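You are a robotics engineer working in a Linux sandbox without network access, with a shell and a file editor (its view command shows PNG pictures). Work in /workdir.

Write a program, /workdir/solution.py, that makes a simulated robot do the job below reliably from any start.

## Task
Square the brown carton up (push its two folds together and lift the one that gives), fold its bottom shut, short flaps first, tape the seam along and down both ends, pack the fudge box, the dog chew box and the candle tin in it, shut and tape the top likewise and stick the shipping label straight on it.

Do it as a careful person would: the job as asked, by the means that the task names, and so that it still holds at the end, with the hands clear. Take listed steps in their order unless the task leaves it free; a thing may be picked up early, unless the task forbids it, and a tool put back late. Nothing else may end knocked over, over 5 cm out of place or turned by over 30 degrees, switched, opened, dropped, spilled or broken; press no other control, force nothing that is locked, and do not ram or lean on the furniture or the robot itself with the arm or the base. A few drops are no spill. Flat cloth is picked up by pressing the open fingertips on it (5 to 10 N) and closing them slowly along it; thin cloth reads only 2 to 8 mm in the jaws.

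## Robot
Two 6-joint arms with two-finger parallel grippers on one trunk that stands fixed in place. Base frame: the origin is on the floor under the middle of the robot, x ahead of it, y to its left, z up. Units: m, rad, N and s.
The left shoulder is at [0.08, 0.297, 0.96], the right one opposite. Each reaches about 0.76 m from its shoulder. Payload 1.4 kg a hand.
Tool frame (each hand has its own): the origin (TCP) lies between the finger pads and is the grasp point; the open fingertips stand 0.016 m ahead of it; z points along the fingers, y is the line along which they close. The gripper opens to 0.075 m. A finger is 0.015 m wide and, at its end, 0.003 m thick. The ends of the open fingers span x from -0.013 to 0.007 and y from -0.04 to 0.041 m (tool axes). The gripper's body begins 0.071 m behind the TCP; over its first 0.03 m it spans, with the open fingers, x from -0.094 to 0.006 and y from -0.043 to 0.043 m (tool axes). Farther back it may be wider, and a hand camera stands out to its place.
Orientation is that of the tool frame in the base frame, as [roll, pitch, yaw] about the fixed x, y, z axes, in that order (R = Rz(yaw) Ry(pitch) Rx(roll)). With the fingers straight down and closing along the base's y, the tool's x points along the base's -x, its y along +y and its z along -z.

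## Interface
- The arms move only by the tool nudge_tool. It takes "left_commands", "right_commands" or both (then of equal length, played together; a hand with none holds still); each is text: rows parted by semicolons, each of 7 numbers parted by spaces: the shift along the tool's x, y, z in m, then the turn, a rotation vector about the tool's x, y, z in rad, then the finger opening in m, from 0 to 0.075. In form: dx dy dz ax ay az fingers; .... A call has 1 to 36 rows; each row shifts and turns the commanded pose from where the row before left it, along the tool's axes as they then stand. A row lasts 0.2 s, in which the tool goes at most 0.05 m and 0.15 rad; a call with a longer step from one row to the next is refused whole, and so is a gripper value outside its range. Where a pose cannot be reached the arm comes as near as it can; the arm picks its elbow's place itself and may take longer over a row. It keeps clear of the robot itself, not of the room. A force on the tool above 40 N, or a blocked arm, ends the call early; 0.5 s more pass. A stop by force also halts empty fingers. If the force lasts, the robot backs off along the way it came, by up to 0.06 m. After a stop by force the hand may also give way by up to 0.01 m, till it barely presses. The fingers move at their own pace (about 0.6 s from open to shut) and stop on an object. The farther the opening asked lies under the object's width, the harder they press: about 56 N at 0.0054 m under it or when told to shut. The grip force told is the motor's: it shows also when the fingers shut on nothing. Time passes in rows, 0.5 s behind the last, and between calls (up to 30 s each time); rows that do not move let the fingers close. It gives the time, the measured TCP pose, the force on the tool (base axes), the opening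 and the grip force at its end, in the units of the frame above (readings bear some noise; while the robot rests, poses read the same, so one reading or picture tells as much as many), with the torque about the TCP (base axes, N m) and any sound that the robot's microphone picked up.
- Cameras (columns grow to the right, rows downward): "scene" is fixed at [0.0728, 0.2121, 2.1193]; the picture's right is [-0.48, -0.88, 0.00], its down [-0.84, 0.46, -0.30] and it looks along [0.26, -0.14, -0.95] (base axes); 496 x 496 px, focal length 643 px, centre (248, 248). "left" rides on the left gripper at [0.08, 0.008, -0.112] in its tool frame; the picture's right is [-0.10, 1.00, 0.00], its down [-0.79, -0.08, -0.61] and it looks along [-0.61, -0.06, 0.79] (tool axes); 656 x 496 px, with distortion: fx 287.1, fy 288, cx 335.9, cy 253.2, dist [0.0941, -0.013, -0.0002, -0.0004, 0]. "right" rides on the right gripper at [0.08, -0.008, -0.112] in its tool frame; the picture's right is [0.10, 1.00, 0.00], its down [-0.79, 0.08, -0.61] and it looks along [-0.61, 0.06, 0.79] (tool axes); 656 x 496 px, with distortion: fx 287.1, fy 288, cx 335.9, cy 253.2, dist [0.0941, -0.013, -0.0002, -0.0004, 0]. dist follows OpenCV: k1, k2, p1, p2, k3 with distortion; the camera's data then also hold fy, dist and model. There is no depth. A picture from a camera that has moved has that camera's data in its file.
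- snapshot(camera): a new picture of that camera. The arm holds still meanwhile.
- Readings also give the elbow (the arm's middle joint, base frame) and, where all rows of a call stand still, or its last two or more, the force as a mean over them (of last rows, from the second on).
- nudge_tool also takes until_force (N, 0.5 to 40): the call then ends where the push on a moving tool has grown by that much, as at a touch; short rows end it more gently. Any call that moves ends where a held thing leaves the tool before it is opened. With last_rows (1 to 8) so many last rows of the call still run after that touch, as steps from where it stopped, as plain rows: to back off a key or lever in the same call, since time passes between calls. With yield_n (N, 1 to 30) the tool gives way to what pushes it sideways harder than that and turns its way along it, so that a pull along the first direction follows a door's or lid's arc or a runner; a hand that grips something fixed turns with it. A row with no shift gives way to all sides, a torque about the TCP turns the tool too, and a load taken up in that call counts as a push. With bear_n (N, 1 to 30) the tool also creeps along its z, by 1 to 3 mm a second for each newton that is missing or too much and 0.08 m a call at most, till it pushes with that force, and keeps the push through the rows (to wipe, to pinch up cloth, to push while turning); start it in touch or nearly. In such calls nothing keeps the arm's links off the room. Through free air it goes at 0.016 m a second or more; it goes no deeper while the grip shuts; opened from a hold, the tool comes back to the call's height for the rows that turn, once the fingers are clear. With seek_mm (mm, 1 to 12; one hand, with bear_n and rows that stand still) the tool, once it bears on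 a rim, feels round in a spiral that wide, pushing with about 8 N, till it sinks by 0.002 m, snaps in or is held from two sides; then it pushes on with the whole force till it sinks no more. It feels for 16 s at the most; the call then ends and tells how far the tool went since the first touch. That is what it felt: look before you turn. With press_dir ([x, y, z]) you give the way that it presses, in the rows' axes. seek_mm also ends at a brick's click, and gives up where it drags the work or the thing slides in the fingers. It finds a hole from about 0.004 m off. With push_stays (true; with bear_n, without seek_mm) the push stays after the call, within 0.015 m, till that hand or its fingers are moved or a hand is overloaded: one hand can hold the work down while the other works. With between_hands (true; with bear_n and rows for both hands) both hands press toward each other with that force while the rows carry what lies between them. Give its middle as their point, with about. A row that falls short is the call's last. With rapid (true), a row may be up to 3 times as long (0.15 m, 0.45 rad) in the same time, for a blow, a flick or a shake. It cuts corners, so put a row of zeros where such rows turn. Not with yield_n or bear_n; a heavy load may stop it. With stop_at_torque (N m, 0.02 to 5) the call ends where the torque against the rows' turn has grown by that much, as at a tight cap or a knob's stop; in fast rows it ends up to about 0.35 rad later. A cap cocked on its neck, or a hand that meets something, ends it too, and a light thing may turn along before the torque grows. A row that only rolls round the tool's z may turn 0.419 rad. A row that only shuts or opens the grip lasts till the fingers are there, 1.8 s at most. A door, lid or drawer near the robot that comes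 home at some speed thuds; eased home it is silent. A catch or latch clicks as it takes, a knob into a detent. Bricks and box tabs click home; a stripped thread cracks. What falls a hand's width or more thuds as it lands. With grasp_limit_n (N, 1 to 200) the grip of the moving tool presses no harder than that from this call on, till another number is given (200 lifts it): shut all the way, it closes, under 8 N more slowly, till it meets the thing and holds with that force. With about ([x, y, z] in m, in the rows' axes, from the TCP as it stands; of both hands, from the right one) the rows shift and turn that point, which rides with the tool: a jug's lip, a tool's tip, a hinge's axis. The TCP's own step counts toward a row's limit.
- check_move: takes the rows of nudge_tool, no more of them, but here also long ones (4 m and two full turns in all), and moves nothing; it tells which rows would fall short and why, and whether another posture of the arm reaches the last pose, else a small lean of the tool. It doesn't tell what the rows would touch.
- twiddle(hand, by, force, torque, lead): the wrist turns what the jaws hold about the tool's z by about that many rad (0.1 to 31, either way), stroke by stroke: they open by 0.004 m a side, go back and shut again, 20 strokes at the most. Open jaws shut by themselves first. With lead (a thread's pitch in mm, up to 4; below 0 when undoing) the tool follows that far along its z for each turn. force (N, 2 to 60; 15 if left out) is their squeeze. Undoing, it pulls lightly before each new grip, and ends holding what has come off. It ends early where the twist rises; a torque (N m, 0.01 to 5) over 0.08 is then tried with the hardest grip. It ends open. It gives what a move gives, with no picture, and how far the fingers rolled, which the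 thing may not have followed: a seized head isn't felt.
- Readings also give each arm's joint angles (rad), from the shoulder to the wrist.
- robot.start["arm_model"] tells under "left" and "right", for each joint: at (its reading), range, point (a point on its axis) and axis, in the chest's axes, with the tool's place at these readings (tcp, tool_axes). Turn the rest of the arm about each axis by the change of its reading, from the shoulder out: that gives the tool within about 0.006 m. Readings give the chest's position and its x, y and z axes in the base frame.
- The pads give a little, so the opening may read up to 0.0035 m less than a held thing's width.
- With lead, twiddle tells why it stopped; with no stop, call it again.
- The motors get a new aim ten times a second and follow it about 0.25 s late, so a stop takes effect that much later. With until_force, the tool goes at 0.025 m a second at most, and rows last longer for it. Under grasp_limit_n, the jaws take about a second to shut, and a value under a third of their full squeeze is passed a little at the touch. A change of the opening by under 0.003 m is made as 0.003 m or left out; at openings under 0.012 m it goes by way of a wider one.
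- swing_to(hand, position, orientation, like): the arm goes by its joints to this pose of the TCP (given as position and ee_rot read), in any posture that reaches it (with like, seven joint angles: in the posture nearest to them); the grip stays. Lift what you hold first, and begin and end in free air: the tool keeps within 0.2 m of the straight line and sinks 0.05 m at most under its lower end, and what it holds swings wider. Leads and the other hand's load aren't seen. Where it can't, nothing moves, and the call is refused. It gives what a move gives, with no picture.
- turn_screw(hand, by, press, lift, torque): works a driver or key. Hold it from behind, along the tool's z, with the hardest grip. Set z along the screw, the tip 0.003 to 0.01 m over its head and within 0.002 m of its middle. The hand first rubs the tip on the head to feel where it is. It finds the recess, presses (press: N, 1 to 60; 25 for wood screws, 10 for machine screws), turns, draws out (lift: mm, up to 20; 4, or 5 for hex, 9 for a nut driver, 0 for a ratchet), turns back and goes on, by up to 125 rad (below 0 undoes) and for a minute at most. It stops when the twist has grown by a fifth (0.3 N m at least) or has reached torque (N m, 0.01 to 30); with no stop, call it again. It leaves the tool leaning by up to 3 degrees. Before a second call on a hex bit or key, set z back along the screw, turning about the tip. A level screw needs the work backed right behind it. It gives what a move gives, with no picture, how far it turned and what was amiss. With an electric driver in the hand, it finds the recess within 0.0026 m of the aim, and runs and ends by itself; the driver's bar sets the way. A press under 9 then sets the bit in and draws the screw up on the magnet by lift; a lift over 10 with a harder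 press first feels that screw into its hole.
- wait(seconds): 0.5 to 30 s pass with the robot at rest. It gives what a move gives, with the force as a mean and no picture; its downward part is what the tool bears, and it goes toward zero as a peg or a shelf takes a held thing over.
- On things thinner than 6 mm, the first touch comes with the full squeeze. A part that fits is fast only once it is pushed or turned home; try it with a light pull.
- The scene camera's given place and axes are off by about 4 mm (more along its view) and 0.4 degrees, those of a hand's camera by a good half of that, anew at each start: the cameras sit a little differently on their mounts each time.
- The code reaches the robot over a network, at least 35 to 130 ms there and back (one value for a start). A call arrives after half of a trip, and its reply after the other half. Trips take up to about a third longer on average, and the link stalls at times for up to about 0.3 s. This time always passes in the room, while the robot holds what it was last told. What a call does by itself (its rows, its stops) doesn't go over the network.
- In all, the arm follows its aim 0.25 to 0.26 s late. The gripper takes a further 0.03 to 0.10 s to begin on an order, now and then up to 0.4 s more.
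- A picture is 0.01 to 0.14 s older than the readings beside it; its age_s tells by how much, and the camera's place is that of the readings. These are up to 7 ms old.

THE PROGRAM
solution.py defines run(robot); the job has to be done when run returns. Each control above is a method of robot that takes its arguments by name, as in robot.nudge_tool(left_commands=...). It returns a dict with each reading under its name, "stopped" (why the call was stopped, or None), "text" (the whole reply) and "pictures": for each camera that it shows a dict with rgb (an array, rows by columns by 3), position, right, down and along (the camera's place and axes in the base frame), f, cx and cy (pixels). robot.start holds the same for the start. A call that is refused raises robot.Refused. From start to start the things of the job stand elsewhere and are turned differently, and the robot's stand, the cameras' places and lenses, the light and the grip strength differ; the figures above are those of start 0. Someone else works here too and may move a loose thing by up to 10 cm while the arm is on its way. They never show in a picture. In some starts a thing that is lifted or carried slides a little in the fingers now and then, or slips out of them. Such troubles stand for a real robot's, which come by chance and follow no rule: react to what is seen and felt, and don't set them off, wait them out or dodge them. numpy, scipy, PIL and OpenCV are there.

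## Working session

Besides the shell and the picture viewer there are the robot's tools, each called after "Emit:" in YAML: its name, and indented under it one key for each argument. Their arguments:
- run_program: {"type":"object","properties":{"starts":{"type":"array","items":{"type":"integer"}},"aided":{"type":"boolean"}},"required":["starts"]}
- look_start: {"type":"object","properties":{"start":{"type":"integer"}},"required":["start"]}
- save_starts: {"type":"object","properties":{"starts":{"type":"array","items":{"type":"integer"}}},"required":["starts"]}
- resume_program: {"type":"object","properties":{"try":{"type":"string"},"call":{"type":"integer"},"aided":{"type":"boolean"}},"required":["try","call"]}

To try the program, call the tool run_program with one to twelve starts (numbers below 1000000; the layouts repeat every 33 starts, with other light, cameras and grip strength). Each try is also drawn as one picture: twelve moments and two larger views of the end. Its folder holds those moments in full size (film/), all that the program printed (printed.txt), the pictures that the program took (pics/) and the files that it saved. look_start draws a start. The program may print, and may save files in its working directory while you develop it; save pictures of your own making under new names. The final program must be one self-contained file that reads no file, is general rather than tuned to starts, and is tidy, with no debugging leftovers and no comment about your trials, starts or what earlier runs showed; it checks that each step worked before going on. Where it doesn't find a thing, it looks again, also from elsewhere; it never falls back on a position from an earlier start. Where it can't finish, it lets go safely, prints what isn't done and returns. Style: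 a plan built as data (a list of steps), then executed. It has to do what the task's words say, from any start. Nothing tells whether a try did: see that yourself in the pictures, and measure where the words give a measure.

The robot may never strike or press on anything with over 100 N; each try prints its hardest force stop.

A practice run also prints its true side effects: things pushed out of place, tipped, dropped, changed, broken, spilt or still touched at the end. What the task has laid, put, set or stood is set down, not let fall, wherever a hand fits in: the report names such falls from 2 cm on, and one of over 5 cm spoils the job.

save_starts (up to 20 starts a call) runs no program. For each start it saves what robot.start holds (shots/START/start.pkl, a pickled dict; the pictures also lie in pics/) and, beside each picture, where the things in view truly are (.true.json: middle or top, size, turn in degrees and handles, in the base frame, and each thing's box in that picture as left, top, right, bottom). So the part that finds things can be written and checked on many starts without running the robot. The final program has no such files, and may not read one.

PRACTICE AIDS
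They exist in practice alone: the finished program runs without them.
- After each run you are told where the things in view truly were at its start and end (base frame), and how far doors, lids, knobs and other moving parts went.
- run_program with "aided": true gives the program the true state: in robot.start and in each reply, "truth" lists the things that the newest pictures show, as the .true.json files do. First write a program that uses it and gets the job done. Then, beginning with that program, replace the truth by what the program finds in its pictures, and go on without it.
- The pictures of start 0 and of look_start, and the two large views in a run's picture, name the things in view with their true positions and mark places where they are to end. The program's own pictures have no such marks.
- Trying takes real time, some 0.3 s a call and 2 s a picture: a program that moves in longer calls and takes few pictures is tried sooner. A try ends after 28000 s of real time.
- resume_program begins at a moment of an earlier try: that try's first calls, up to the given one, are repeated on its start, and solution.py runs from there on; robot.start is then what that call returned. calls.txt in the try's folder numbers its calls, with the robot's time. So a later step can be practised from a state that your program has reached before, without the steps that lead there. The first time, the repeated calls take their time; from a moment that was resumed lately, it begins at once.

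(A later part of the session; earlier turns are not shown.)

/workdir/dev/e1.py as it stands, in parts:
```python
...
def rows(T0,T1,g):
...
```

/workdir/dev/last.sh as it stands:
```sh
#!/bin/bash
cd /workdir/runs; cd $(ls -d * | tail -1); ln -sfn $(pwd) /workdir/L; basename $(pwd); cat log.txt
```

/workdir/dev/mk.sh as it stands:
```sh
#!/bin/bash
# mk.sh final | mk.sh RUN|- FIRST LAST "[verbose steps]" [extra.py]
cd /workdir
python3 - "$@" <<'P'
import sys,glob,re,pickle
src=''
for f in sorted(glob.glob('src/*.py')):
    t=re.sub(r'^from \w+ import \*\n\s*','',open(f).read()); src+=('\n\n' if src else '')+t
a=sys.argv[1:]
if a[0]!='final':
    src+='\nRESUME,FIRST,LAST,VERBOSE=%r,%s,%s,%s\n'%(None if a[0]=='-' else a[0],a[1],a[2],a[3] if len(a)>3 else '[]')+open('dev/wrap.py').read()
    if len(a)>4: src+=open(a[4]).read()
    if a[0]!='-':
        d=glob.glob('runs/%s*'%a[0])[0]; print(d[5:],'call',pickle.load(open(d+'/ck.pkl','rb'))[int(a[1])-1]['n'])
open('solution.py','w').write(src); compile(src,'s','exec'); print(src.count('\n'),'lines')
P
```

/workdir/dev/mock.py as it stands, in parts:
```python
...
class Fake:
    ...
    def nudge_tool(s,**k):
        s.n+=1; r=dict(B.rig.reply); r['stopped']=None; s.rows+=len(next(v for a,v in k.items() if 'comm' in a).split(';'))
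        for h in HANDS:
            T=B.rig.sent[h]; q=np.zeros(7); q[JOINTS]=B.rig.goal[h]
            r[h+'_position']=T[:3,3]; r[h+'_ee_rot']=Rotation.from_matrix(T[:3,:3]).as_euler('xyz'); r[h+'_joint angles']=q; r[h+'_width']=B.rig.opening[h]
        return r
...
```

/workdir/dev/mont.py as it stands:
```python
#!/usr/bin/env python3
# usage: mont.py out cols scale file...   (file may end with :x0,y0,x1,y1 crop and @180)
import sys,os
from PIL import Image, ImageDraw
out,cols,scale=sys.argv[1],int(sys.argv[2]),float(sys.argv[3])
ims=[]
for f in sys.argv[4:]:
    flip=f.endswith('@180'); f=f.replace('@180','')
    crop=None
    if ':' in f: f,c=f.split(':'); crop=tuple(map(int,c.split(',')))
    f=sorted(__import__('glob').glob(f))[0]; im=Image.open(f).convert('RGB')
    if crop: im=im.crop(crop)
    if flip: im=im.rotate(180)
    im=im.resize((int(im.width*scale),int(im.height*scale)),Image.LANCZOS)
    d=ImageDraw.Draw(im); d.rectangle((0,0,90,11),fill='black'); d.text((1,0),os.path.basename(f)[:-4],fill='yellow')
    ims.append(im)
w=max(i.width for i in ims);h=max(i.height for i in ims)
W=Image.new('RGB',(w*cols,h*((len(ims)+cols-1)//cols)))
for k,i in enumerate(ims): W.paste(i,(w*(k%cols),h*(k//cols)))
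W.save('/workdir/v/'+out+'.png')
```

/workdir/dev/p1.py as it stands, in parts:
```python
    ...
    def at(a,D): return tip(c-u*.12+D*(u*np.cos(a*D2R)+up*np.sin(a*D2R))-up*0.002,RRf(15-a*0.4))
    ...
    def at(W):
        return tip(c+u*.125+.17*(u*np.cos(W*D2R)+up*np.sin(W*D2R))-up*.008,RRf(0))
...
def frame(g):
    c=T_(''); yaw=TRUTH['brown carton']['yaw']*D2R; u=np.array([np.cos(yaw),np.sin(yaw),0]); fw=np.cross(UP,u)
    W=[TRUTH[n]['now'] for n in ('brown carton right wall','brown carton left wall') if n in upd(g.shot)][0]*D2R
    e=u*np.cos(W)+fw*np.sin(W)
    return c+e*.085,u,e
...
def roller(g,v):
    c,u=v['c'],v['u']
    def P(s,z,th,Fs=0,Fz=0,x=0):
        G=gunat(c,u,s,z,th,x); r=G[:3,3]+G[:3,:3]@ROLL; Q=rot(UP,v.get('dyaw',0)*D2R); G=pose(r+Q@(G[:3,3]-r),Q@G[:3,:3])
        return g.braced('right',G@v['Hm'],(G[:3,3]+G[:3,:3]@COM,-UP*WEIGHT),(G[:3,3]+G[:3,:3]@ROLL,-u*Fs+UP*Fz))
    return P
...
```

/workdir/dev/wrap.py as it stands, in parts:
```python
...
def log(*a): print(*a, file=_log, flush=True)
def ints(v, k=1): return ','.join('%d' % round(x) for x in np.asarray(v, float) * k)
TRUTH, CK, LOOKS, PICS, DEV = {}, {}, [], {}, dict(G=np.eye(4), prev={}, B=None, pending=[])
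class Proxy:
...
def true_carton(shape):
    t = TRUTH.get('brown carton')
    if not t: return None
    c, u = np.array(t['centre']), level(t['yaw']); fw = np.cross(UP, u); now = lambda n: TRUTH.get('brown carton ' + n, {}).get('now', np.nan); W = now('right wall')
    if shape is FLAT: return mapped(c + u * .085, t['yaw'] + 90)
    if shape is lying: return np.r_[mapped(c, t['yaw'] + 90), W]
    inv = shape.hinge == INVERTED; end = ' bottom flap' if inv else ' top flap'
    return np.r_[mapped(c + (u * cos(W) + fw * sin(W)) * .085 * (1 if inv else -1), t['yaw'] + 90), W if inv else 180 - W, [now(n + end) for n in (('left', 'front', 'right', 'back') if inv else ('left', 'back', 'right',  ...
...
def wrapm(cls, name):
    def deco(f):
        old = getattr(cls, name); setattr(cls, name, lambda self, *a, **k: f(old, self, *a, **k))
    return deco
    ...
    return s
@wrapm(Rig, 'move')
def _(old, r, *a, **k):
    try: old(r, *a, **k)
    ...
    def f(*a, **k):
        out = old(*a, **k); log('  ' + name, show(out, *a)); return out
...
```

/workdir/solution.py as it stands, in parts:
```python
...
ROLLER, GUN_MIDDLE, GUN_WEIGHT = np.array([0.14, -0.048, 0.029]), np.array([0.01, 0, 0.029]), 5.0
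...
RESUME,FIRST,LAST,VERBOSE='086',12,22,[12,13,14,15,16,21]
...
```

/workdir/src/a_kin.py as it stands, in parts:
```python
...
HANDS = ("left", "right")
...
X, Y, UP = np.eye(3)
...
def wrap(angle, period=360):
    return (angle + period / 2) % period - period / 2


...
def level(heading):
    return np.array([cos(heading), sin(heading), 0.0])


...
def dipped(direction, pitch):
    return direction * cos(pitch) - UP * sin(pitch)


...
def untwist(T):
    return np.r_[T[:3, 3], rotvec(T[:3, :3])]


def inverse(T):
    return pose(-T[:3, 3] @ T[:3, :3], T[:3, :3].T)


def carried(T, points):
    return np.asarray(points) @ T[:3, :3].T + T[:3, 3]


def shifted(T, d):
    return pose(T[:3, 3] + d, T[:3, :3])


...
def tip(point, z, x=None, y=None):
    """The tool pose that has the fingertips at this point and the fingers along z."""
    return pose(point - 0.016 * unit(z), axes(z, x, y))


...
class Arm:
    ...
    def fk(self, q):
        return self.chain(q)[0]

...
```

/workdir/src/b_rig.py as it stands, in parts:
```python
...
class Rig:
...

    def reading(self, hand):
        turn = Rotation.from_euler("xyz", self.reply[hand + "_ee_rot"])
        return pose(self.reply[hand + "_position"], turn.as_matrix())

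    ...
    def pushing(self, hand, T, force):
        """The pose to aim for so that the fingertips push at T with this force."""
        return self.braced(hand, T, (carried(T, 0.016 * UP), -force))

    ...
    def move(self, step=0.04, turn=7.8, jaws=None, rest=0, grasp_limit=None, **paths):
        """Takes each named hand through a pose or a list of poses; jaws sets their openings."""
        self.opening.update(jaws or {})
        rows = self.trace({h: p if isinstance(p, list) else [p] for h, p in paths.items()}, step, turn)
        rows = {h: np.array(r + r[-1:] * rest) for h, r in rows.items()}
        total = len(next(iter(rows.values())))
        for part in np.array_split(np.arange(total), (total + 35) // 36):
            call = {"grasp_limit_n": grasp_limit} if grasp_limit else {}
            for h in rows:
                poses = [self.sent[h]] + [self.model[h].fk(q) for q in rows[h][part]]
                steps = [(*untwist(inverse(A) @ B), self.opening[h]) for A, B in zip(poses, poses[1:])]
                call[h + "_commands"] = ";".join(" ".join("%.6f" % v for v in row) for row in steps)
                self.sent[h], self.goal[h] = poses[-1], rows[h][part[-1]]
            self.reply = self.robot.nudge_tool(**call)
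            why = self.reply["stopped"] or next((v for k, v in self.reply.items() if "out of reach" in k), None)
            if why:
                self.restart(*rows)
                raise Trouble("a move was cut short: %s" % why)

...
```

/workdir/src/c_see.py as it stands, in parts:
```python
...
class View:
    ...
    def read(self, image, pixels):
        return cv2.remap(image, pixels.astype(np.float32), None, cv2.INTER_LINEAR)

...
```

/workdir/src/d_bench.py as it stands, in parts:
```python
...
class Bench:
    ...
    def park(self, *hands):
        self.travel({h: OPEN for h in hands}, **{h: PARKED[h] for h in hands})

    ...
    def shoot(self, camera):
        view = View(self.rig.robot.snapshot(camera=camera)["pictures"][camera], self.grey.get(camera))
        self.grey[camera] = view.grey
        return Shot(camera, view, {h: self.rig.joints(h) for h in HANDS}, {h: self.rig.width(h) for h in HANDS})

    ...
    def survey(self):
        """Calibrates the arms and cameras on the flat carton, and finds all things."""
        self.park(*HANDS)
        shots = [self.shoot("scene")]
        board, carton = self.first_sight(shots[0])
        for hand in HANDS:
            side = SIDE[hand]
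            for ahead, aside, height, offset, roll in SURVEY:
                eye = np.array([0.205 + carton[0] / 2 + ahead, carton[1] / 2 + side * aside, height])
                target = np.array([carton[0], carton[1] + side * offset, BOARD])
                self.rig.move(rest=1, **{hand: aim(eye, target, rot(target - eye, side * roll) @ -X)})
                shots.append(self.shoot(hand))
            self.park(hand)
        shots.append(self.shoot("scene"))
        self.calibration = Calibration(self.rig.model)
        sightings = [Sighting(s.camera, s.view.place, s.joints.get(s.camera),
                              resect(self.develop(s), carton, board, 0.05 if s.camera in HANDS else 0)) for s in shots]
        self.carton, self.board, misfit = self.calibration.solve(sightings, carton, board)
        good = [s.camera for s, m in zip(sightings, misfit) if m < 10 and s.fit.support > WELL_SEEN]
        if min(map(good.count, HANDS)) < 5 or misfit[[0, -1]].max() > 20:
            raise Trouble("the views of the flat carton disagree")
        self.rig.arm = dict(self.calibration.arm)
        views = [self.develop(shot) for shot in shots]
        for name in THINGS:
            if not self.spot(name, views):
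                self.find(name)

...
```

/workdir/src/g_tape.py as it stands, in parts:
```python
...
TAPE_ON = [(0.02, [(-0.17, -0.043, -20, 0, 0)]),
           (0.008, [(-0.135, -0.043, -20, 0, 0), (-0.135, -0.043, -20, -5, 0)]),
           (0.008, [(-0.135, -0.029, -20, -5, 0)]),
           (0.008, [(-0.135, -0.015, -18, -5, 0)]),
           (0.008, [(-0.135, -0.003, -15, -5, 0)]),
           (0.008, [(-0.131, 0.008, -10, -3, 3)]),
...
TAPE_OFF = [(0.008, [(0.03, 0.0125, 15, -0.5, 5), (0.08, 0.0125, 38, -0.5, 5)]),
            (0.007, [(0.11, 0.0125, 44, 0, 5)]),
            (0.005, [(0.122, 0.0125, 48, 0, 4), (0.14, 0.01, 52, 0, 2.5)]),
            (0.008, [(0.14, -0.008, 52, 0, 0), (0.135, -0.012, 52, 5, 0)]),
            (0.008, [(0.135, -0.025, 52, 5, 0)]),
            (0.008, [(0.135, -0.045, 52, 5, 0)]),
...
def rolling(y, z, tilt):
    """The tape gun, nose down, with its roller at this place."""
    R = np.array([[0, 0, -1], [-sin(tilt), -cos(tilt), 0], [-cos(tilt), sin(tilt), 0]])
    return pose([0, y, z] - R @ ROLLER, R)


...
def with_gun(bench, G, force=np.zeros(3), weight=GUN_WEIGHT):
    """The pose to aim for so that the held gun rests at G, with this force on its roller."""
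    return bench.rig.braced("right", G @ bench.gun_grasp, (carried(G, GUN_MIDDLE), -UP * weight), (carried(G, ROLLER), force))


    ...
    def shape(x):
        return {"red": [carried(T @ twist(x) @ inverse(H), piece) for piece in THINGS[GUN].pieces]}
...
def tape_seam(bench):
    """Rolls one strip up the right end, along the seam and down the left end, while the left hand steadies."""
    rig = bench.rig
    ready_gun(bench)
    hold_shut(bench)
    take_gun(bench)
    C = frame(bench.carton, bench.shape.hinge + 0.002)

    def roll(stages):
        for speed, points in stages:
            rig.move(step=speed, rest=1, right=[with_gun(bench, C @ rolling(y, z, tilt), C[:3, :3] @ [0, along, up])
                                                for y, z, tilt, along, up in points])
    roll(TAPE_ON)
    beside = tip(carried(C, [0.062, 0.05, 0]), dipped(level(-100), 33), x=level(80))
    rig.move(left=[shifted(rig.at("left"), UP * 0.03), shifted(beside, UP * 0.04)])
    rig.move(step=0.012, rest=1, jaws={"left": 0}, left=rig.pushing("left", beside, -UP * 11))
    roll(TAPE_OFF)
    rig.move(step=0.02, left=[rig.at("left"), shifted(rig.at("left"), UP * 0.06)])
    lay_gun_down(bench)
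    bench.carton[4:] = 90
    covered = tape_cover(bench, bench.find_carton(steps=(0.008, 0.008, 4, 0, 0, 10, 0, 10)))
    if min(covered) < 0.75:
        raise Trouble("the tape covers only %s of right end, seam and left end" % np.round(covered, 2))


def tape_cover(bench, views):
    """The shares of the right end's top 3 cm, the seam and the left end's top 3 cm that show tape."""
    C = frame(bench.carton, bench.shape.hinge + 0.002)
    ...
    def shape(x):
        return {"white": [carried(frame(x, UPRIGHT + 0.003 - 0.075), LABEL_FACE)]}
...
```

View /workdir/v/a.png

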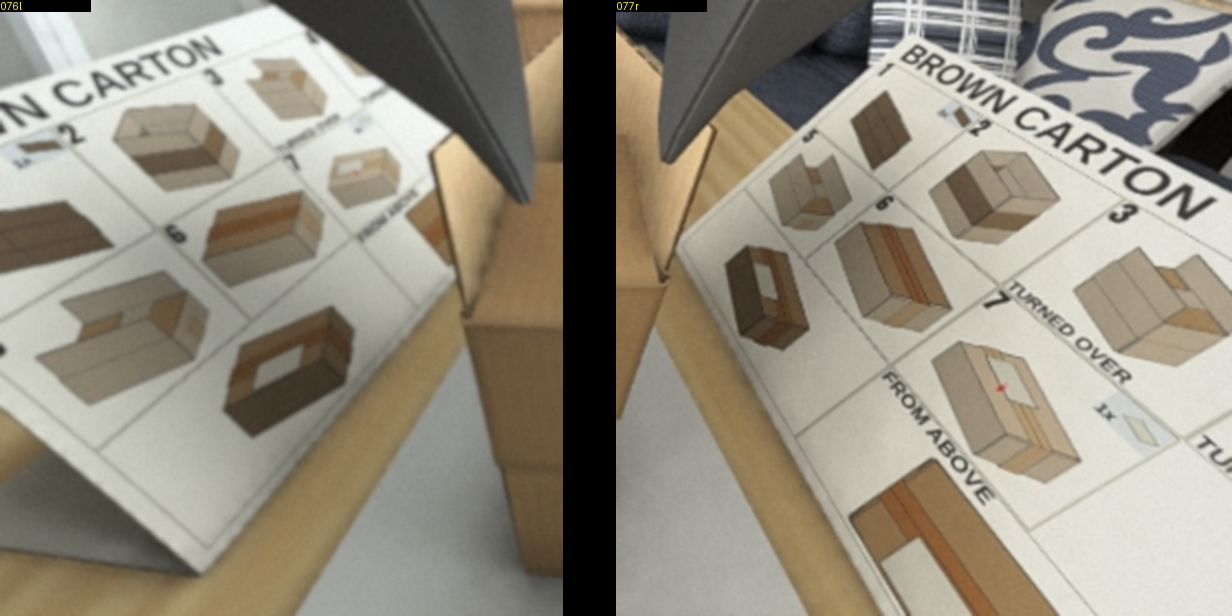

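```bash
cd /workdir; grep -n "def truegun" -A9 dev/p1.py | cut -c1-250; python3 - <<'E'
p='dev/wrap.py'; s=open(p).read()
s=s.replace('''@wrapm(Rig, 'move')
''','''def roller(b):
    t = TRUTH.get('red tape gun'); x = true_carton(b.shape)
    if not t or b.gun_grasp is None: return ''
    C = inverse(frame(x, b.shape.hinge + .002)) @ DEV['G']; c, h = carried(C, t['centre']), carried(C, t['handles'][0]); d = c - h
    th = np.degrees(np.arctan2(-d[1], -d[2])) - 10.1; R = rolling(0, 0, th)[:3, :3]; yaw = np.degrees(np.arctan2(d[0], np.hypot(d[1], d[2])))
    p = c + R @ (ROLLER * [1, 1, 0]) + X * d[0] * 1.45
    G = inverse(frame(b.carton, b.shape.hinge + .002)) @ b.rig.at('right') @ inverse(b.gun_grasp)
    return ' true(%s th%.0f) mine(%s th%.0f)' % (ints(p, 1000), th, ints(carried(G, ROLLER), 1000), np.degrees(np.arctan2(-G[1, 0], -G[2, 0])))
@wrapm(Rig, 'move')
''')
s=s.replace("""            log(s)
def spy""","""            log(s.split(' G[')[0].split(' |')[0] + roller(DEV['B']) + ' |' + s.split(' |')[-1] if f.name == 'roll' else s)
def spy""")
open(p,'w').write(s)
E
python3 -c "
import numpy as np
d=np.array([.433-.379,-.465+.543]); print(np.linalg.norm(d),np.degrees(np.arctan2(d[1],d[0]))-45)"
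dev/mk.sh 086 12 22 "[12,13,14,15,16,19,21]"
```

```text
137:def truegun(g,v):
138-    G=g.at('right')@np.linalg.inv(v['Hm']); upd(g.last); t=TRUTH['red tape gun']
139-    a=unit(G[:3,:3]@[-.0935,-.018,0]); b=unit(np.array(t['handles'][0])-t['centre'])
140-    return pose(t['centre'],Rot.from_rotvec(np.cross(a,b)).as_matrix()@G[:3,:3]),G
141-def gstate(g,v,tag):
142-    c,u=v['c'],v['u']; out=''
143-    for G in truegun(g,v)[::-1]:
144-        p=G[:3,3]+G[:3,:3]@ROLL-c
145-        out+=' (s%d z%d x%d th%.0f)'%(-p@u*1000,p[2]*1000,p@np.cross(UP,u)*1000,np.degrees(np.arctan2(G[:3,0]@u,-G[2,0])))
146-    G=g.at('right')@np.linalg.inv(v['Hm']); tau,q=g.strain('right'); T,J=g.arm['right'].jac(q)
0.09486832980505139 10.304846468766044
086_start11 call 192
1702 lines
```

Emit:
resume_program:
  try: "086_start11"
  call: 192
  aided: true

```text
start 11: the program ran to its end; ended at 753 s after 173 calls; force stops 0; side effects: none; picture: runs/087_start11/film.png
truly, at the start (base frame, m): brown carton middle [0.425, -0.005, 0.75], turned -90.0 degrees; fudge box middle [0.31, 0.24, 0.766], turned -86.0 degrees; brown carton inside top [0.38, -0.005, 0.836], turned -90.0 degrees; dog chew box middle [0.418, 0.236, 0.768], turned -146.0 degrees; candle tin middle [0.315, -0.355, 0.768], turned -90.0 degrees; shipping label middle [0.545, 0.26, 0.823], turned -90.0 degrees; brown carton left bottom flap middle [0.335, 0.03, 0.757], turned to 0.0 degrees (shut 90.0, open 0.0); brown carton back bottom flap middle [0.331, -0.175, 0.76], turned to 0.0 degrees (shut 90.0, open 0.0); brown carton front bottom flap middle [0.331, -0.005, 0.75], turned to 0.0 degrees (shut 90.0, open 0.0); brown carton left wall middle [0.425, 0.03, 0.757], turned to 2.0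 degrees (shut 90.0, open 0.0); label feeder middle [0.571, 0.26, 0.785], turned -90.0 degrees; brown carton right bottom flap middle [0.335, -0.21, 0.753], turned to -0.0 degrees (shut 90.0, open 0.0); brown carton back wall middle [0.425, -0.175, 0.76], turned to 178.0 degrees (shut 90.0, open 0.0); brown carton left top flap middle [0.515, 0.03, 0.757], turned to 0.0 degrees (shut 90.0, open 0.0); grey packing board middle [0.45, -0.09, 0.744], turned -90.0 degrees; brown carton right wall middle [0.425, -0.21, 0.753], turned to 2.0 degrees (shut 90.0, open 0.0)
truly, at the end (base frame, m): brown carton middle [0.484, -0.034, 0.8], turned -37.0 degrees; shipping label middle [0.462, -0.077, 0.853], turned -127.0 degrees; red tape gun middle [0.445, -0.459, 0.777], turned 10.0 degrees; brown carton back top flap middle [0.408, -0.14, 0.851], turned to 90.2 degrees (shut 90.0, open 0.0); brown carton back wall middle [0.382, -0.174, 0.8], turned to 91.3 degrees (shut 90.0, open 0.0); brown carton right top flap middle [0.495, -0.152, 0.847], turned to 89.9 degrees (shut 90.0, open 0.0)
truly, parts that move: brown carton left bottom flap turns from 90 (shut) to 0 (open) degrees: 0 at the start, 0 to 90 on the way, 89.7 at the end; brown carton back bottom flap turns from 90 (shut) to 0 (open) degrees: 0 at the start, 0 to 90.3 on the way, 90 at the end; brown carton front bottom flap turns from 90 (shut) to 0 (open) degrees: 0 at the start, 0 to 90.3 on the way, 90 at the end; brown carton left wall turns from 90 (shut) to 0 (open) degrees: 2 at the start, 2 to 89.9 on the way, 88.7 at the end; brown carton right bottom flap turns from 90 (shut) to 0 (open) degrees: -0 at the start, -0 to 90 on the way, 89.7 at the end; brown carton back wall turns from 90 (shut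) to 0 (open) degrees: 178 at the start, 90.1 to 178 on the way, 91.3 at the end; brown carton left top flap turns from 90 (shut) to 0 (open) degrees: 0 at the start, 0 to 109.5 on the way, 89.9 at the end; brown carton right wall turns from 90 (shut) to 0 (open) degrees: 2 at the start, 2 to 89.9 on the way, 88.7 at the end
The carton is packed, taped and labelled.
```

```bash
cd /workdir; dev/last.sh
```

```text
087_start11
== 12 pack the fudge box
   193 travel C[501,-52,800 y-85 t90] G[433,-465,777 y45 t0] L[545,260,823 y-90 t0] Fu[310,240,766 y-86 t0] Do[412,270,768 y-174 t0] Ti[315,-355,768 y-90 t0] bb=90 fb=90 lb=90 rb=90 bt=0 ft=1 lt=0 rt=0 W=90 |r e5,0,-2 w75 z1064
   194 travel |l e3,-3,4 w70 z842
  #0 fud 305,240,94 s0.82 d0.4 err 0,1,0
   196 pick |l e0,-1,3 w70 z766
   197 pick |l e-1,-1,2 w50 z765
   198 pack Fu[307,241,810 y-86 t1] |l e-4,0,-4 w50 z809
   199 pack Fu[418,-109,994 y-85 t11] |l e0,3,-6 w50 z993
   200 pack Fu[423,-112,841 y-86 t1] |l e-3,0,-2 w50 z841
   201 pack C[502,-52,800 y-85 t90] Fu[448,-113,773 y-86 t0] |l e-3,1,7 w50 z772
   202 pack |l e-3,1,8 w60 z772
   203 pack C[502,-53,800 y-85 t90] Fu[448,-114,773 y-86 t0] |l e1,0,-1 w60 z991
   204 travel |l e2,-1,-3 w75 z1012
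   205 END t416 cpu1
== 13 pack the dog chew box
   206 travel |r e4,0,-2 w75 z1064
   207 travel |l e2,0,5 w75 z847
  #1 dog 409,269,6 s1.00 d0.2 err 2,1,0
   209 pick |l e1,0,3 w75 z770
   210 pick |l e0,0,1 w54 z768
   211 pack Do[409,270,812 y-174 t1] |l e-3,-1,-5 w54 z812
   212 pack Do[418,-106,1000 y95 t12] |l e1,5,-3 w54 z1000
   213 pack Do[406,-108,838 y94 t1] |l e-2,3,-7 w54 z839
   214 pack C[499,-54,800 y-85 t90] Fu[445,-115,773 y-86 t0] Do[385,-116,776 y95 t1] bt=-2 |l e3,3,7 w54 z776
   215 pack C[496,-56,800 y-86 t90] Fu[450,-117,773 y-91 t0] Do[382,-117,775 y94 t0] bt=-1 |l e4,2,5 w63 z774
   216 pack C[495,-56,800 y-86 t90] Fu[449,-117,773 y-91 t0] Do[381,-117,775 y94 t0] |l e2,0,4 w63 z1000
   217 travel |l e0,0,-3 w75 z1013
   218 END t445 cpu1
== 14 pack the candle tin
   219 travel |l e1,-1,-1 w75 z1064
   220 travel |r e7,-1,0 w75 z844
  #2 can 314,-360,0 s1.00 d0.3 err 1,-3,0
   222 pick |r e5,0,0 w75 z768
   223 pick Ti[319,-353,768 y-91 t0] |r e4,0,-1 w54 z767
   224 pack Ti[314,-353,815 y-91 t1] |r e0,0,-4 w54 z814
   225 pack Ti[408,-12,998 y62 t1] |r e1,-3,-5 w54 z997
   226 pack Ti[410,-11,845 y63 t1] |r e1,-3,-2 w54 z845
   227 pack Ti[410,-5,775 y63 t0] |r e2,-2,4 w54 z774
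   228 pack |r e3,-3,4 w63 z774
   229 pack |r e0,-2,1 w63 z997
   230 travel |r e3,-2,-4 w75 z1019
   231 END t475 cpu1
== 15 fold the short top flaps
   232 travel |l e0,1,1 w60 z976 |r e2,1,-1 w60 z974
   233 fold_s |l e3,2,5 w60 z920 |r e1,-5,-1 w60 z914
   234 fold_s lt=56 rt=54 |l e0,16,1 w60 z880 |r e6,-16,3 w60 z883
   235 fold_s lt=110 rt=116 |l e9,-12,18 w60 z830 |r e5,9,12 w60 z823
   236 fold_s lt=56 rt=60 |l e2,-2,-3 w60 z936 |r e2,4,-4 w60 z935
   237 travel |l e2,-4,-1 w75 z1053 |r e4,1,-1 w75 z1054
  #3 carton 405,-67,5,91,60,0,61,0 s0.68 d0.4 err -2,-4,0,0,4,1,1,0
   240 END t490 cpu0
== 16 fold the long top flaps
   241 travel |l e4,1,0 w40 z963 |r e1,-3,1 w0 z1003
   242 fold_l |l e2,0,-1 w40 z892 |r e4,0,1 w0 z899
   243 fold_l ft=0 lt=84 rt=94 |l e9,-9,16 w15 z857 |r e4,1,10 w0 z850
   244 fold_l C[497,-58,800 y-87 t90] Fu[450,-119,773 y-92 t0] Do[383,-117,775 y93 t0] Ti[413,-6,775 y62 t0] bt=0 lt=78 |l e8,-9,15 w3 z856
   245 fold_l C[499,-59,800 y-87 t90] Fu[449,-120,773 y-90 t0] Do[382,-121,775 y95 t0] Ti[418,-8,775 y63 t0] bt=39 ft=-1 lt=86 W=88 |l e9,-8,14 w3 z856
   246 fold_l Fu[450,-120,773 y-90 t0] bt=40 rt=92 |r e3,2,-5 w44 z907
   247 fold_l C[499,-58,800 y-87 t90] ft=2 rt=89 |r e3,3,-4 w3 z908
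   248 fold_l C[498,-58,800 y-86 t90] Ti[415,-8,775 y63 t0] bt=24 ft=76 lt=89 rt=88 |l e7,-9,13 w3 z856 |r e6,2,15 w4 z865
   249 fold_l C[497,-60,800 y-87 t90] Fu[448,-121,773 y-91 t0] Do[381,-121,775 y94 t0] Ti[415,-9,775 y63 t0] bt=21 ft=61 rt=87 |l e-2,-2,1 w20 z858 |r e4,2,-1 w2 z880
   250 fold_l C[496,-63,800 y-87 t90] Fu[447,-123,773 y-91 t0] Do[379,-123,775 y94 t0] Ti[414,-11,775 y62 t0] ft=48 lt=88 |l e2,-1,0 w40 z905 |r e2,0,-1 w2 z890
   251 fold_l C[494,-62,800 y-87 t90] Fu[446,-123,773 y-91 t0] Do[378,-123,776 y94 t0] Ti[412,-10,775 y63 t0] bt=17 rt=86 |l e2,0,1 w3 z906
   252 fold_l C[495,-63,800 y-87 t90] Do[379,-123,775 y94 t0] Ti[412,-11,775 y62 t0] bt=81 lt=89 rt=89 W=89 |l e2,-1,7 w3 z860
   253 fold_l bt=46 ft=41 lt=88 rt=88 |l e1,1,0 w12 z889 |r e2,-1,0 w13 z892
   254 fold_l Do[379,-122,775 y94 t0] bt=39 ft=37 |l e1,-2,-2 w20 z979 |r e0,0,-6 w20 z978
   255 travel |l e1,0,-1 w75 z1049 |r e3,-1,-1 w75 z1048
  #4 carton 404,-72,3,91,91,42,88,37 s0.78 d0.4 err -3,-5,0,-1,3,3,0,0
   258 END t530 cpu1
== 17 press them flat
  #5 carton 405,-73,3,91,91,48,88,50 s0.78 d0.4 err -2,-7,0,0,3,0,0,2
   266 END t544 cpu1 Do[379,-123,775 y94 t0] bt=48 ft=48
== 18 turn the carton for taping
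  #6 carton 431,-108,53,90,88,51,86,49 s0.59 d0.5 err 3,-7,-1,-1,0,3,-2,2
   275 END t560 cpu1 C[484,-33,800 y-37 t90] Fu[499,-110,773 y-42 t0] Do[454,-161,775 y144 t0] Ti[390,-64,775 y113 t0] ft=47
== 19 tape the top
   276 travel |l e1,-1,2 w75 z967
   277 hold_s |l e0,0,0 w75 z929
   278 hold_s bt=62 ft=61 lt=89 rt=89 |l e11,-10,26 w75 z881
   279 hold_s C[484,-34,800 y-37 t90] bt=90 ft=90 lt=90 rt=90 |l e30,-34,58 w54 z852
   280 travel |r e4,-2,1 w75 z1032
  #7 carton 427,-108,53,93,92,86,90,88 s0.52 d0.3 err -2,-6,0,1,2,-4,0,-3
   285 travel |r e6,-2,1 w55 z829
  #8 tap 431,-473,45 s0.72 d0.3 err 0,-7,0
   287 pick |r e5,-1,3 w55 z756
   288 pick G[435,-467,777 y46 t0] |r e5,-1,2 w22 z755
   289 take_g G[427,-473,901 y46 t4] |r e-3,-3,-19 w22 z883
   290 take_g G[482,-400,1055 y91 t91] Do[455,-161,775 y144 t0] |r e0,-4,-29 w22 z1111
  take_gun -2,1,-4,2,-27,10 s0.74
   293 roll true(-5,-172,-44 th-20) mine(-1,-171,-40 th-20) |r e0,-4,-28 w22 z984
   heard 294 rip
   294 roll true(4,-141,-44 th-19) mine(5,-137,-39 th-20) |r e28,-25,-16 w22 z985
   heard 295 rip
   295 roll true(3,-142,-36 th-19) mine(5,-137,-31 th-20) |r e29,-25,-23 w22 z993
   heard 296 rip
   296 roll true(2,-142,-20 th-17) mine(5,-137,-14 th-18) |r e30,-26,-21 w22 z1013
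   297 roll true(4,-140,-5 th-15) mine(7,-137,-1 th-15) |r e31,-25,-19 w22 z1030
   298 roll true(1,-139,1 th-9) mine(5,-135,5 th-10) |r e19,-14,-11 w22 z1043
   299 roll true(-18,-142,-11 th3) mine(-11,-139,-7 th3) |r e11,-15,-23 w22 z1039
   heard 300 rip, rip
   300 roll true(-4,-64,12 th7) mine(2,-61,13 th6) |r e5,-3,-1 w22 z1062
   301 tape_s |l e0,-1,4 w55 z899
   302 tape_s G[505,-159,1011 y-37 t90] |l e23,-27,53 w0 z855
   heard 303 rip, rip, rip, rip
   303 roll true(-4,76,13 th39) mine(2,82,12 th37) |r e3,-5,1 w22 z1039
   heard 304 rip
   304 roll true(-6,97,13 th46) mine(-1,104,12 th44) |r e5,-7,-1 w22 z1026
   heard 305 rip
   305 roll true(-7,134,-3 th54) mine(-6,138,-4 th51) |r e-1,-7,-24 w22 z994
   heard 306 rip
   306 roll true(-1,133,-8 th54) mine(1,131,-7 th52) |r e-18,18,-11 w22 z989
   heard 307 rip
   307 roll true(2,131,-18 th54) mine(4,132,-19 th53) |r e-17,20,-9 w22 z978
   heard 308 rip
   308 roll true(2,131,-38 th54) mine(4,132,-39 th52) |r e-17,20,-8 w22 z958
   heard 309 snap
   309 roll true(2,132,-41 th38) mine(6,132,-39 th37) |r e-18,15,-17 w22 z988
   310 roll true(-15,168,50 th11) mine(-8,168,55 th10) |r e-5,-5,-40 w22 z1102
   311 roll true(-3,-196,53 th-5) mine(0,-198,56 th-5) |r e1,-2,-28 w22 z1098
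   312 tape_s |l e-1,-1,-2 w0 z913
   314 lay_gu G[439,-465,906 y46 t2] |r e-2,-4,-15 w22 z884
   315 lay_gu G[440,-466,798 y46 t2] |r e-4,-3,-12 w22 z776
   316 lay_gu G[436,-467,777 y45 t0] |r e4,-2,7 w22 z756
   317 lay_gu |r e4,-2,8 w55 z756
   318 lay_gu |r e3,0,-5 w55 z833
  #9 tap 434,-475,46 s0.66 d0.3 err -1,-7,0
   321 travel |l e2,-3,0 w75 z1026 |r e5,-2,-2 w75 z1029
  #10 carton 431,-108,53,91,89,92,92,88 s0.62 d0.4 err 3,-6,0,0,-1,1,2,-2
  tape_cover [1. 1. 1.]
   324 END t669 cpu2
== 20 put the tape gun back
  #12 tap 433,-475,45 s0.98 d0.5 err -1,-7,0
  #13 tap 442,-466,10 s0.91 d0.5 err -1,-6,0
  carry tape gun 439,-465,9
   332 END t683 cpu0 G[445,-459,777 y10 t0]
== 21 stick the label on
   333 travel |r e4,0,-4 w75 z1061
   334 travel |r e4,0,-4 w75 z1061
   335 travel |l e0,-2,5 w75 z960
  #14 shi 542,261,0 s1.00 d0.3 err 2,2,0
   337 travel |l e2,0,3 w30 z923
   338 stick_ |l e3,1,4 w30 z832
   339 stick_ |l e4,0,2 w30 z825
   340 stick_ |l e2,-1,0 w30 z826
   341 stick_ |l e1,-1,4 w30 z823
   342 stick_ L[547,260,829 y-90 t0] |l e4,-1,12 w0 z831
   343 stick_ L[541,260,830 y-90 t3] |l e2,0,2 w0 z835
   344 stick_ L[486,259,922 y-90 t33] |l e0,-1,-1 w0 z947
   345 stick_ L[466,-79,911 y-127 t32] |l e-2,2,1 w0 z934
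   346 stick_ L[468,-81,909 y-127 t33] |l e-1,2,0 w0 z932
   347 stick_ L[464,-79,874 y-127 t24] |l e2,-1,4 w0 z891
   348 stick_ L[463,-78,859 y-127 t1] |l e1,-1,3 w0 z861
   349 travel L[463,-78,859 y-127 t0] |r e6,-1,2 w0 z887
   350 stick_ |r e9,4,23 w0 z856
   351 stick_ L[462,-78,858 y-127 t0] |l e3,-1,6 w12 z864
   352 stick_ L[462,-77,854 y-127 t0] |l e1,-1,0 w12 z888
   353 travel |l e2,-4,2 w75 z1068
   354 stick_ |r e10,9,22 w0 z856
   355 stick_ |r e10,6,25 w0 z856
   356 stick_ |r e10,6,24 w0 z857
   357 stick_ |r e12,9,21 w0 z856
   358 stick_ L[462,-77,853 y-127 t0] |r e9,6,21 w0 z857
   359 stick_ |r e10,7,23 w0 z856
   360 stick_ |r e3,0,-6 w0 z909
   361 travel |l e-3,1,1 w75 z1028 |r e5,1,-3 w75 z1028
  #15 carton 431,-108,52,91,89,88,94,88 s0.51 d0.4 err 2,-6,-1,0,-1,-2,4,-2
  check_label 455,-77,143 s0.60
   364 END t748 cpu1
== 22 clear the hands
   365 END t753 cpu0
```

View /workdir/runs/087_start11/film.png

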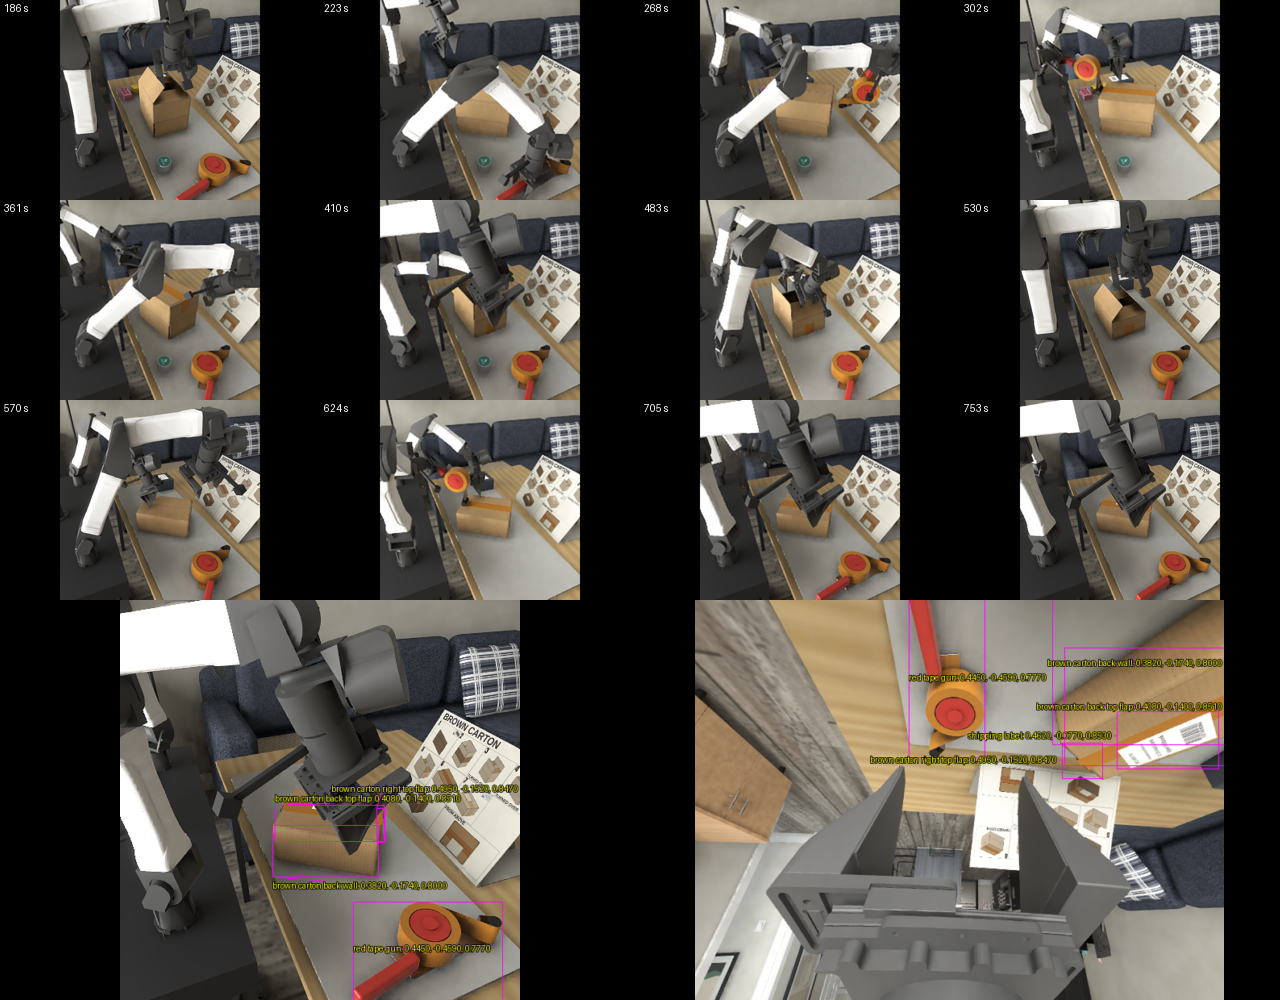

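```bash
cd /workdir; cp -r src /workdir/src_087; python3 dev/mont.py a 3 1.2 L/362l.png:130,0,530,330@180 L/363r.png:130,0,530,330@180 L/364s.png:50,50,450,380
```

```text
(no output)
```

View /workdir/v/a.png

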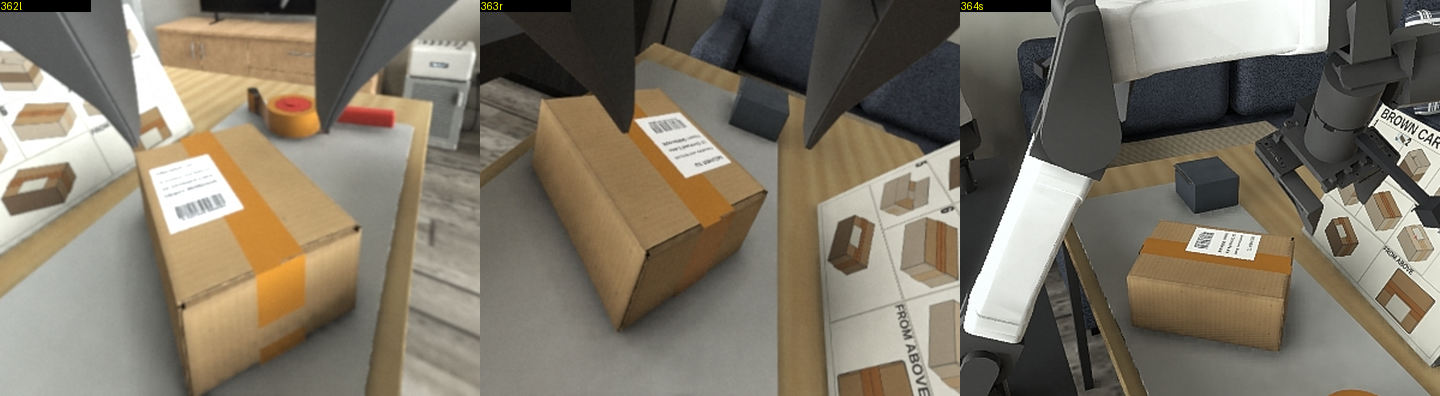

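```bash
cd /workdir; python3 - <<'E'
def sub(p,*pairs):
    s=open(p).read()
    for a,b in zip(pairs[::2],pairs[1::2]):
        assert s.count(a)==1,(p,a,s.count(a))
        s=s.replace(a,b)
    open(p,'w').write(s)
sub('src/b_rig.py',
'''                self.sent[h], self.goal[h] = poses[-1], rows[h][part[-1]]
            self.reply = self.robot.nudge_tool(**call)
''','''            self.reply = self.robot.nudge_tool(**call)
            for h in rows:
                self.sent[h], self.goal[h] = self.model[h].fk(rows[h][part[-1]]), rows[h][part[-1]]
''',
'''    def reading(self, hand):''','''    def anchor(self, *hands):
        """Names the hands' poses outright, since rows only add to whatever pose the robot was holding."""
        for h in hands:
            turn = Rotation.from_matrix(self.sent[h][:3, :3]).as_euler("xyz")
            self.reply = self.robot.swing_to(hand=h, position=self.sent[h][:3, 3].tolist(), orientation=turn.tolist(),
                                             like=list(self.reply[h + "_joint angles"]))

    def reading(self, hand):''')
sub('src/d_bench.py',
'''        self.park(*HANDS)
        shots = [self.shoot("scene")]''','''        self.park(*HANDS)
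        self.rig.anchor(*HANDS)
        shots = [self.shoot("scene")]''')
sub('src/g_tape.py',
'''    def roll(stages):
        for speed, points in stages:
            rig.move(step=speed, rest=1, right=[with_gun(bench, C @ rolling(y, z, tilt), C[:3, :3] @ [0, along, up])
                                                for y, z, tilt, along, up in points])
    roll(TAPE_ON)
    beside = tip(carried(C, [0.062, 0.05, 0]), dipped(level(-100), 33), x=level(80))
    rig.move(left=[shifted(rig.at("left"), UP * 0.03), shifted(beside, UP * 0.04)])
    rig.move(step=0.012, rest=1, jaws={"left": 0}, left=rig.pushing("left", beside, -UP * 11))
    roll(TAPE_OFF)
''','''    beside = tip(carried(C, [0.062, 0.05, 0]), dipped(level(-100), 33), x=level(80))

    def gun(y, z, tilt, along, up):
        return with_gun(bench, C @ rolling(y, z, tilt), C[:3, :3] @ [0, along, up])

    def steadying(along):
        return rig.pushing("left", beside, C[:3, :3] @ [0, 0.7 * max(along, 0), -14])
    for speed, points in TAPE_ON:
        rig.move(step=speed, rest=1, right=[gun(*point) for point in points])
    rig.move(left=[shifted(rig.at("left"), UP * 0.03), shifted(beside, UP * 0.04)])
    rig.move(step=0.012, rest=1, jaws={"left": 0}, left=steadying(0))
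    for speed, points in TAPE_OFF:
        rig.move(step=speed, rest=1, right=[gun(*point) for point in points], left=[steadying(point[3]) for point in points])
''')
sub('dev/wrap.py',"if f.name == 'roll' else s","if f.name == 'tape_seam' else s",
"s.split(' G[')[0].split(' |')[0] + roller(DEV['B']) + ' |' + s.split(' |')[-1]","s.split(' G[')[0].split(' |')[0] + roller(DEV['B']) + ' |' + ' |'.join(s.split(' |')[1:])")
E
cat > /tmp/x.py <<'E'
_p2 = perform
def perform(b, step):
    if DEV.get('k', -1) + 1 == FIRST:
        log('before', [ints(untwist(inverse(b.rig.sent[h]) @ b.rig.reading(h)), 1000) for h in HANDS])
        b.rig.anchor(*HANDS); log(b.rig.reply['text'][:300])
        log('after', [ints(untwist(inverse(b.rig.sent[h]) @ b.rig.reading(h)), 1000) for h in HANDS])
    return _p2(b, step)
E
dev/mk.sh 086 9 9 "[9]" /tmp/x.py
```

```text
086_start11 call 113
1722 lines
```

Emit:
resume_program:
  try: "086_start11"
  call: 113
  aided: true

```text
start 11: the program ran to its end; ended at 344 s after 58 calls; force stops 0; side effects: none; picture: runs/088_start11/film.png
truly, at the start (base frame, m): brown carton middle [0.425, -0.005, 0.75], turned -90.0 degrees; fudge box middle [0.31, 0.24, 0.766], turned -86.0 degrees; brown carton inside top [0.38, -0.005, 0.836], turned -90.0 degrees; dog chew box middle [0.418, 0.236, 0.768], turned -146.0 degrees; candle tin middle [0.315, -0.355, 0.768], turned -90.0 degrees; shipping label middle [0.545, 0.26, 0.823], turned -90.0 degrees; brown carton left bottom flap middle [0.335, 0.03, 0.757], turned to 0.0 degrees (shut 90.0, open 0.0); brown carton back bottom flap middle [0.331, -0.175, 0.76], turned to 0.0 degrees (shut 90.0, open 0.0); brown carton front bottom flap middle [0.331, -0.005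, 0.75], turned to 0.0 degrees (shut 90.0, open 0.0); brown carton left wall middle [0.425, 0.03, 0.757], turned to 2.0 degrees (shut 90.0, open 0.0); label feeder middle [0.571, 0.26, 0.785], turned -90.0 degrees; brown carton right bottom flap middle [0.335, -0.21, 0.753], turned to -0.0 degrees (shut 90.0, open 0.0); brown carton back wall middle [0.425, -0.175, 0.76], turned to 178.0 degrees (shut 90.0, open 0.0); brown carton left top flap middle [0.515, 0.03, 0.757], turned to 0.0 degrees (shut 90.0, open 0.0); grey packing board middle [0.45, -0.09, 0.744], turned -90.0 degrees; brown carton right wall middle [0.425, -0.21, 0.753], turned to 2.0 degrees (shut 90.0, open 0.0)
truly, at the end (base frame, m): brown carton middle [0.383, -0.177, 0.884], turned -35.0 degrees; fudge box middle [0.31, 0.24, 0.766], turned -86.0 degrees; brown carton inside top [0.433, -0.106, 0.929], turned -35.0 degrees; dog chew box middle [0.412, 0.27, 0.768], turned -174.0 degrees; candle tin middle [0.315, -0.355, 0.768], turned -90.0 degrees; shipping label middle [0.545, 0.26, 0.823], turned -90.0 degrees; brown carton left bottom flap middle [0.369, -0.061, 0.931], turned to 90.0 degrees (shut 90.0, open 0.0); brown carton left wall middle [0.333, -0.036, 0.884], turned to 89.8 degrees (shut 90.0, open 0.0); brown carton right bottom flap middle [0.497, -0.151, 0.931], turned to 90.0 degrees (shut 90.0, open 0.0); brown carton back bottom flap middle [0.458, -0.071, 0.935], turned to 90.3 degrees (shut 90.0, open 0.0); brown carton right wall middle [0.533, -0.176, 0.884], turned to 89.8 degrees (shut 90.0, open 0.0); brown carton front bottom flap middle [0.408, -0.142, 0.935], turned to 90.2 degrees (shut 90.0, open 0.0); brown carton back wall middle [0.483, -0.035, 0.884],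 turned to 90.2 degrees (shut 90.0, open 0.0); brown carton left top flap middle [0.333, -0.036, 0.795], turned to 0.0 degrees (shut 90.0, open 0.0); red tape gun middle [0.431, -0.465, 0.777], turned 44.0 degrees; brown carton right top flap middle [0.533, -0.176, 0.795], turned to -0.0 degrees (shut 90.0, open 0.0)
truly, parts that move: brown carton left bottom flap turns from 90 (shut) to 0 (open) degrees: 0 at the start, 0 to 90 on the way, 90 at the end; brown carton back bottom flap turns from 90 (shut) to 0 (open) degrees: 0 at the start, 0 to 90.3 on the way, 90.3 at the end; brown carton front bottom flap turns from 90 (shut) to 0 (open) degrees: 0 at the start, 0 to 90.3 on the way, 90.2 at the end; brown carton left wall turns from 90 (shut) to 0 (open) degrees: 2 at the start, 2 to 89.9 on the way, 89.8 at the end; brown carton right bottom flap turns from 90 (shut) to 0 (open) degrees: -0 at the start, -0 to 90 on the way, 90 at the end; brown carton back wall turns from 90 (shut) to 0 (open) degrees: 178 at the start, 90.1 to 178 on the way, 90.2 at the end; brown carton left top flap turns from 90 (shut) to 0 (open) degrees: 0 at the start, 0 to 0 on the way, 0 at the end; brown carton right wall turns from 90 (shut) to 0 (open) degrees: 2 at the start, 2 to 89.9 on the way, 89.8 at the end
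```

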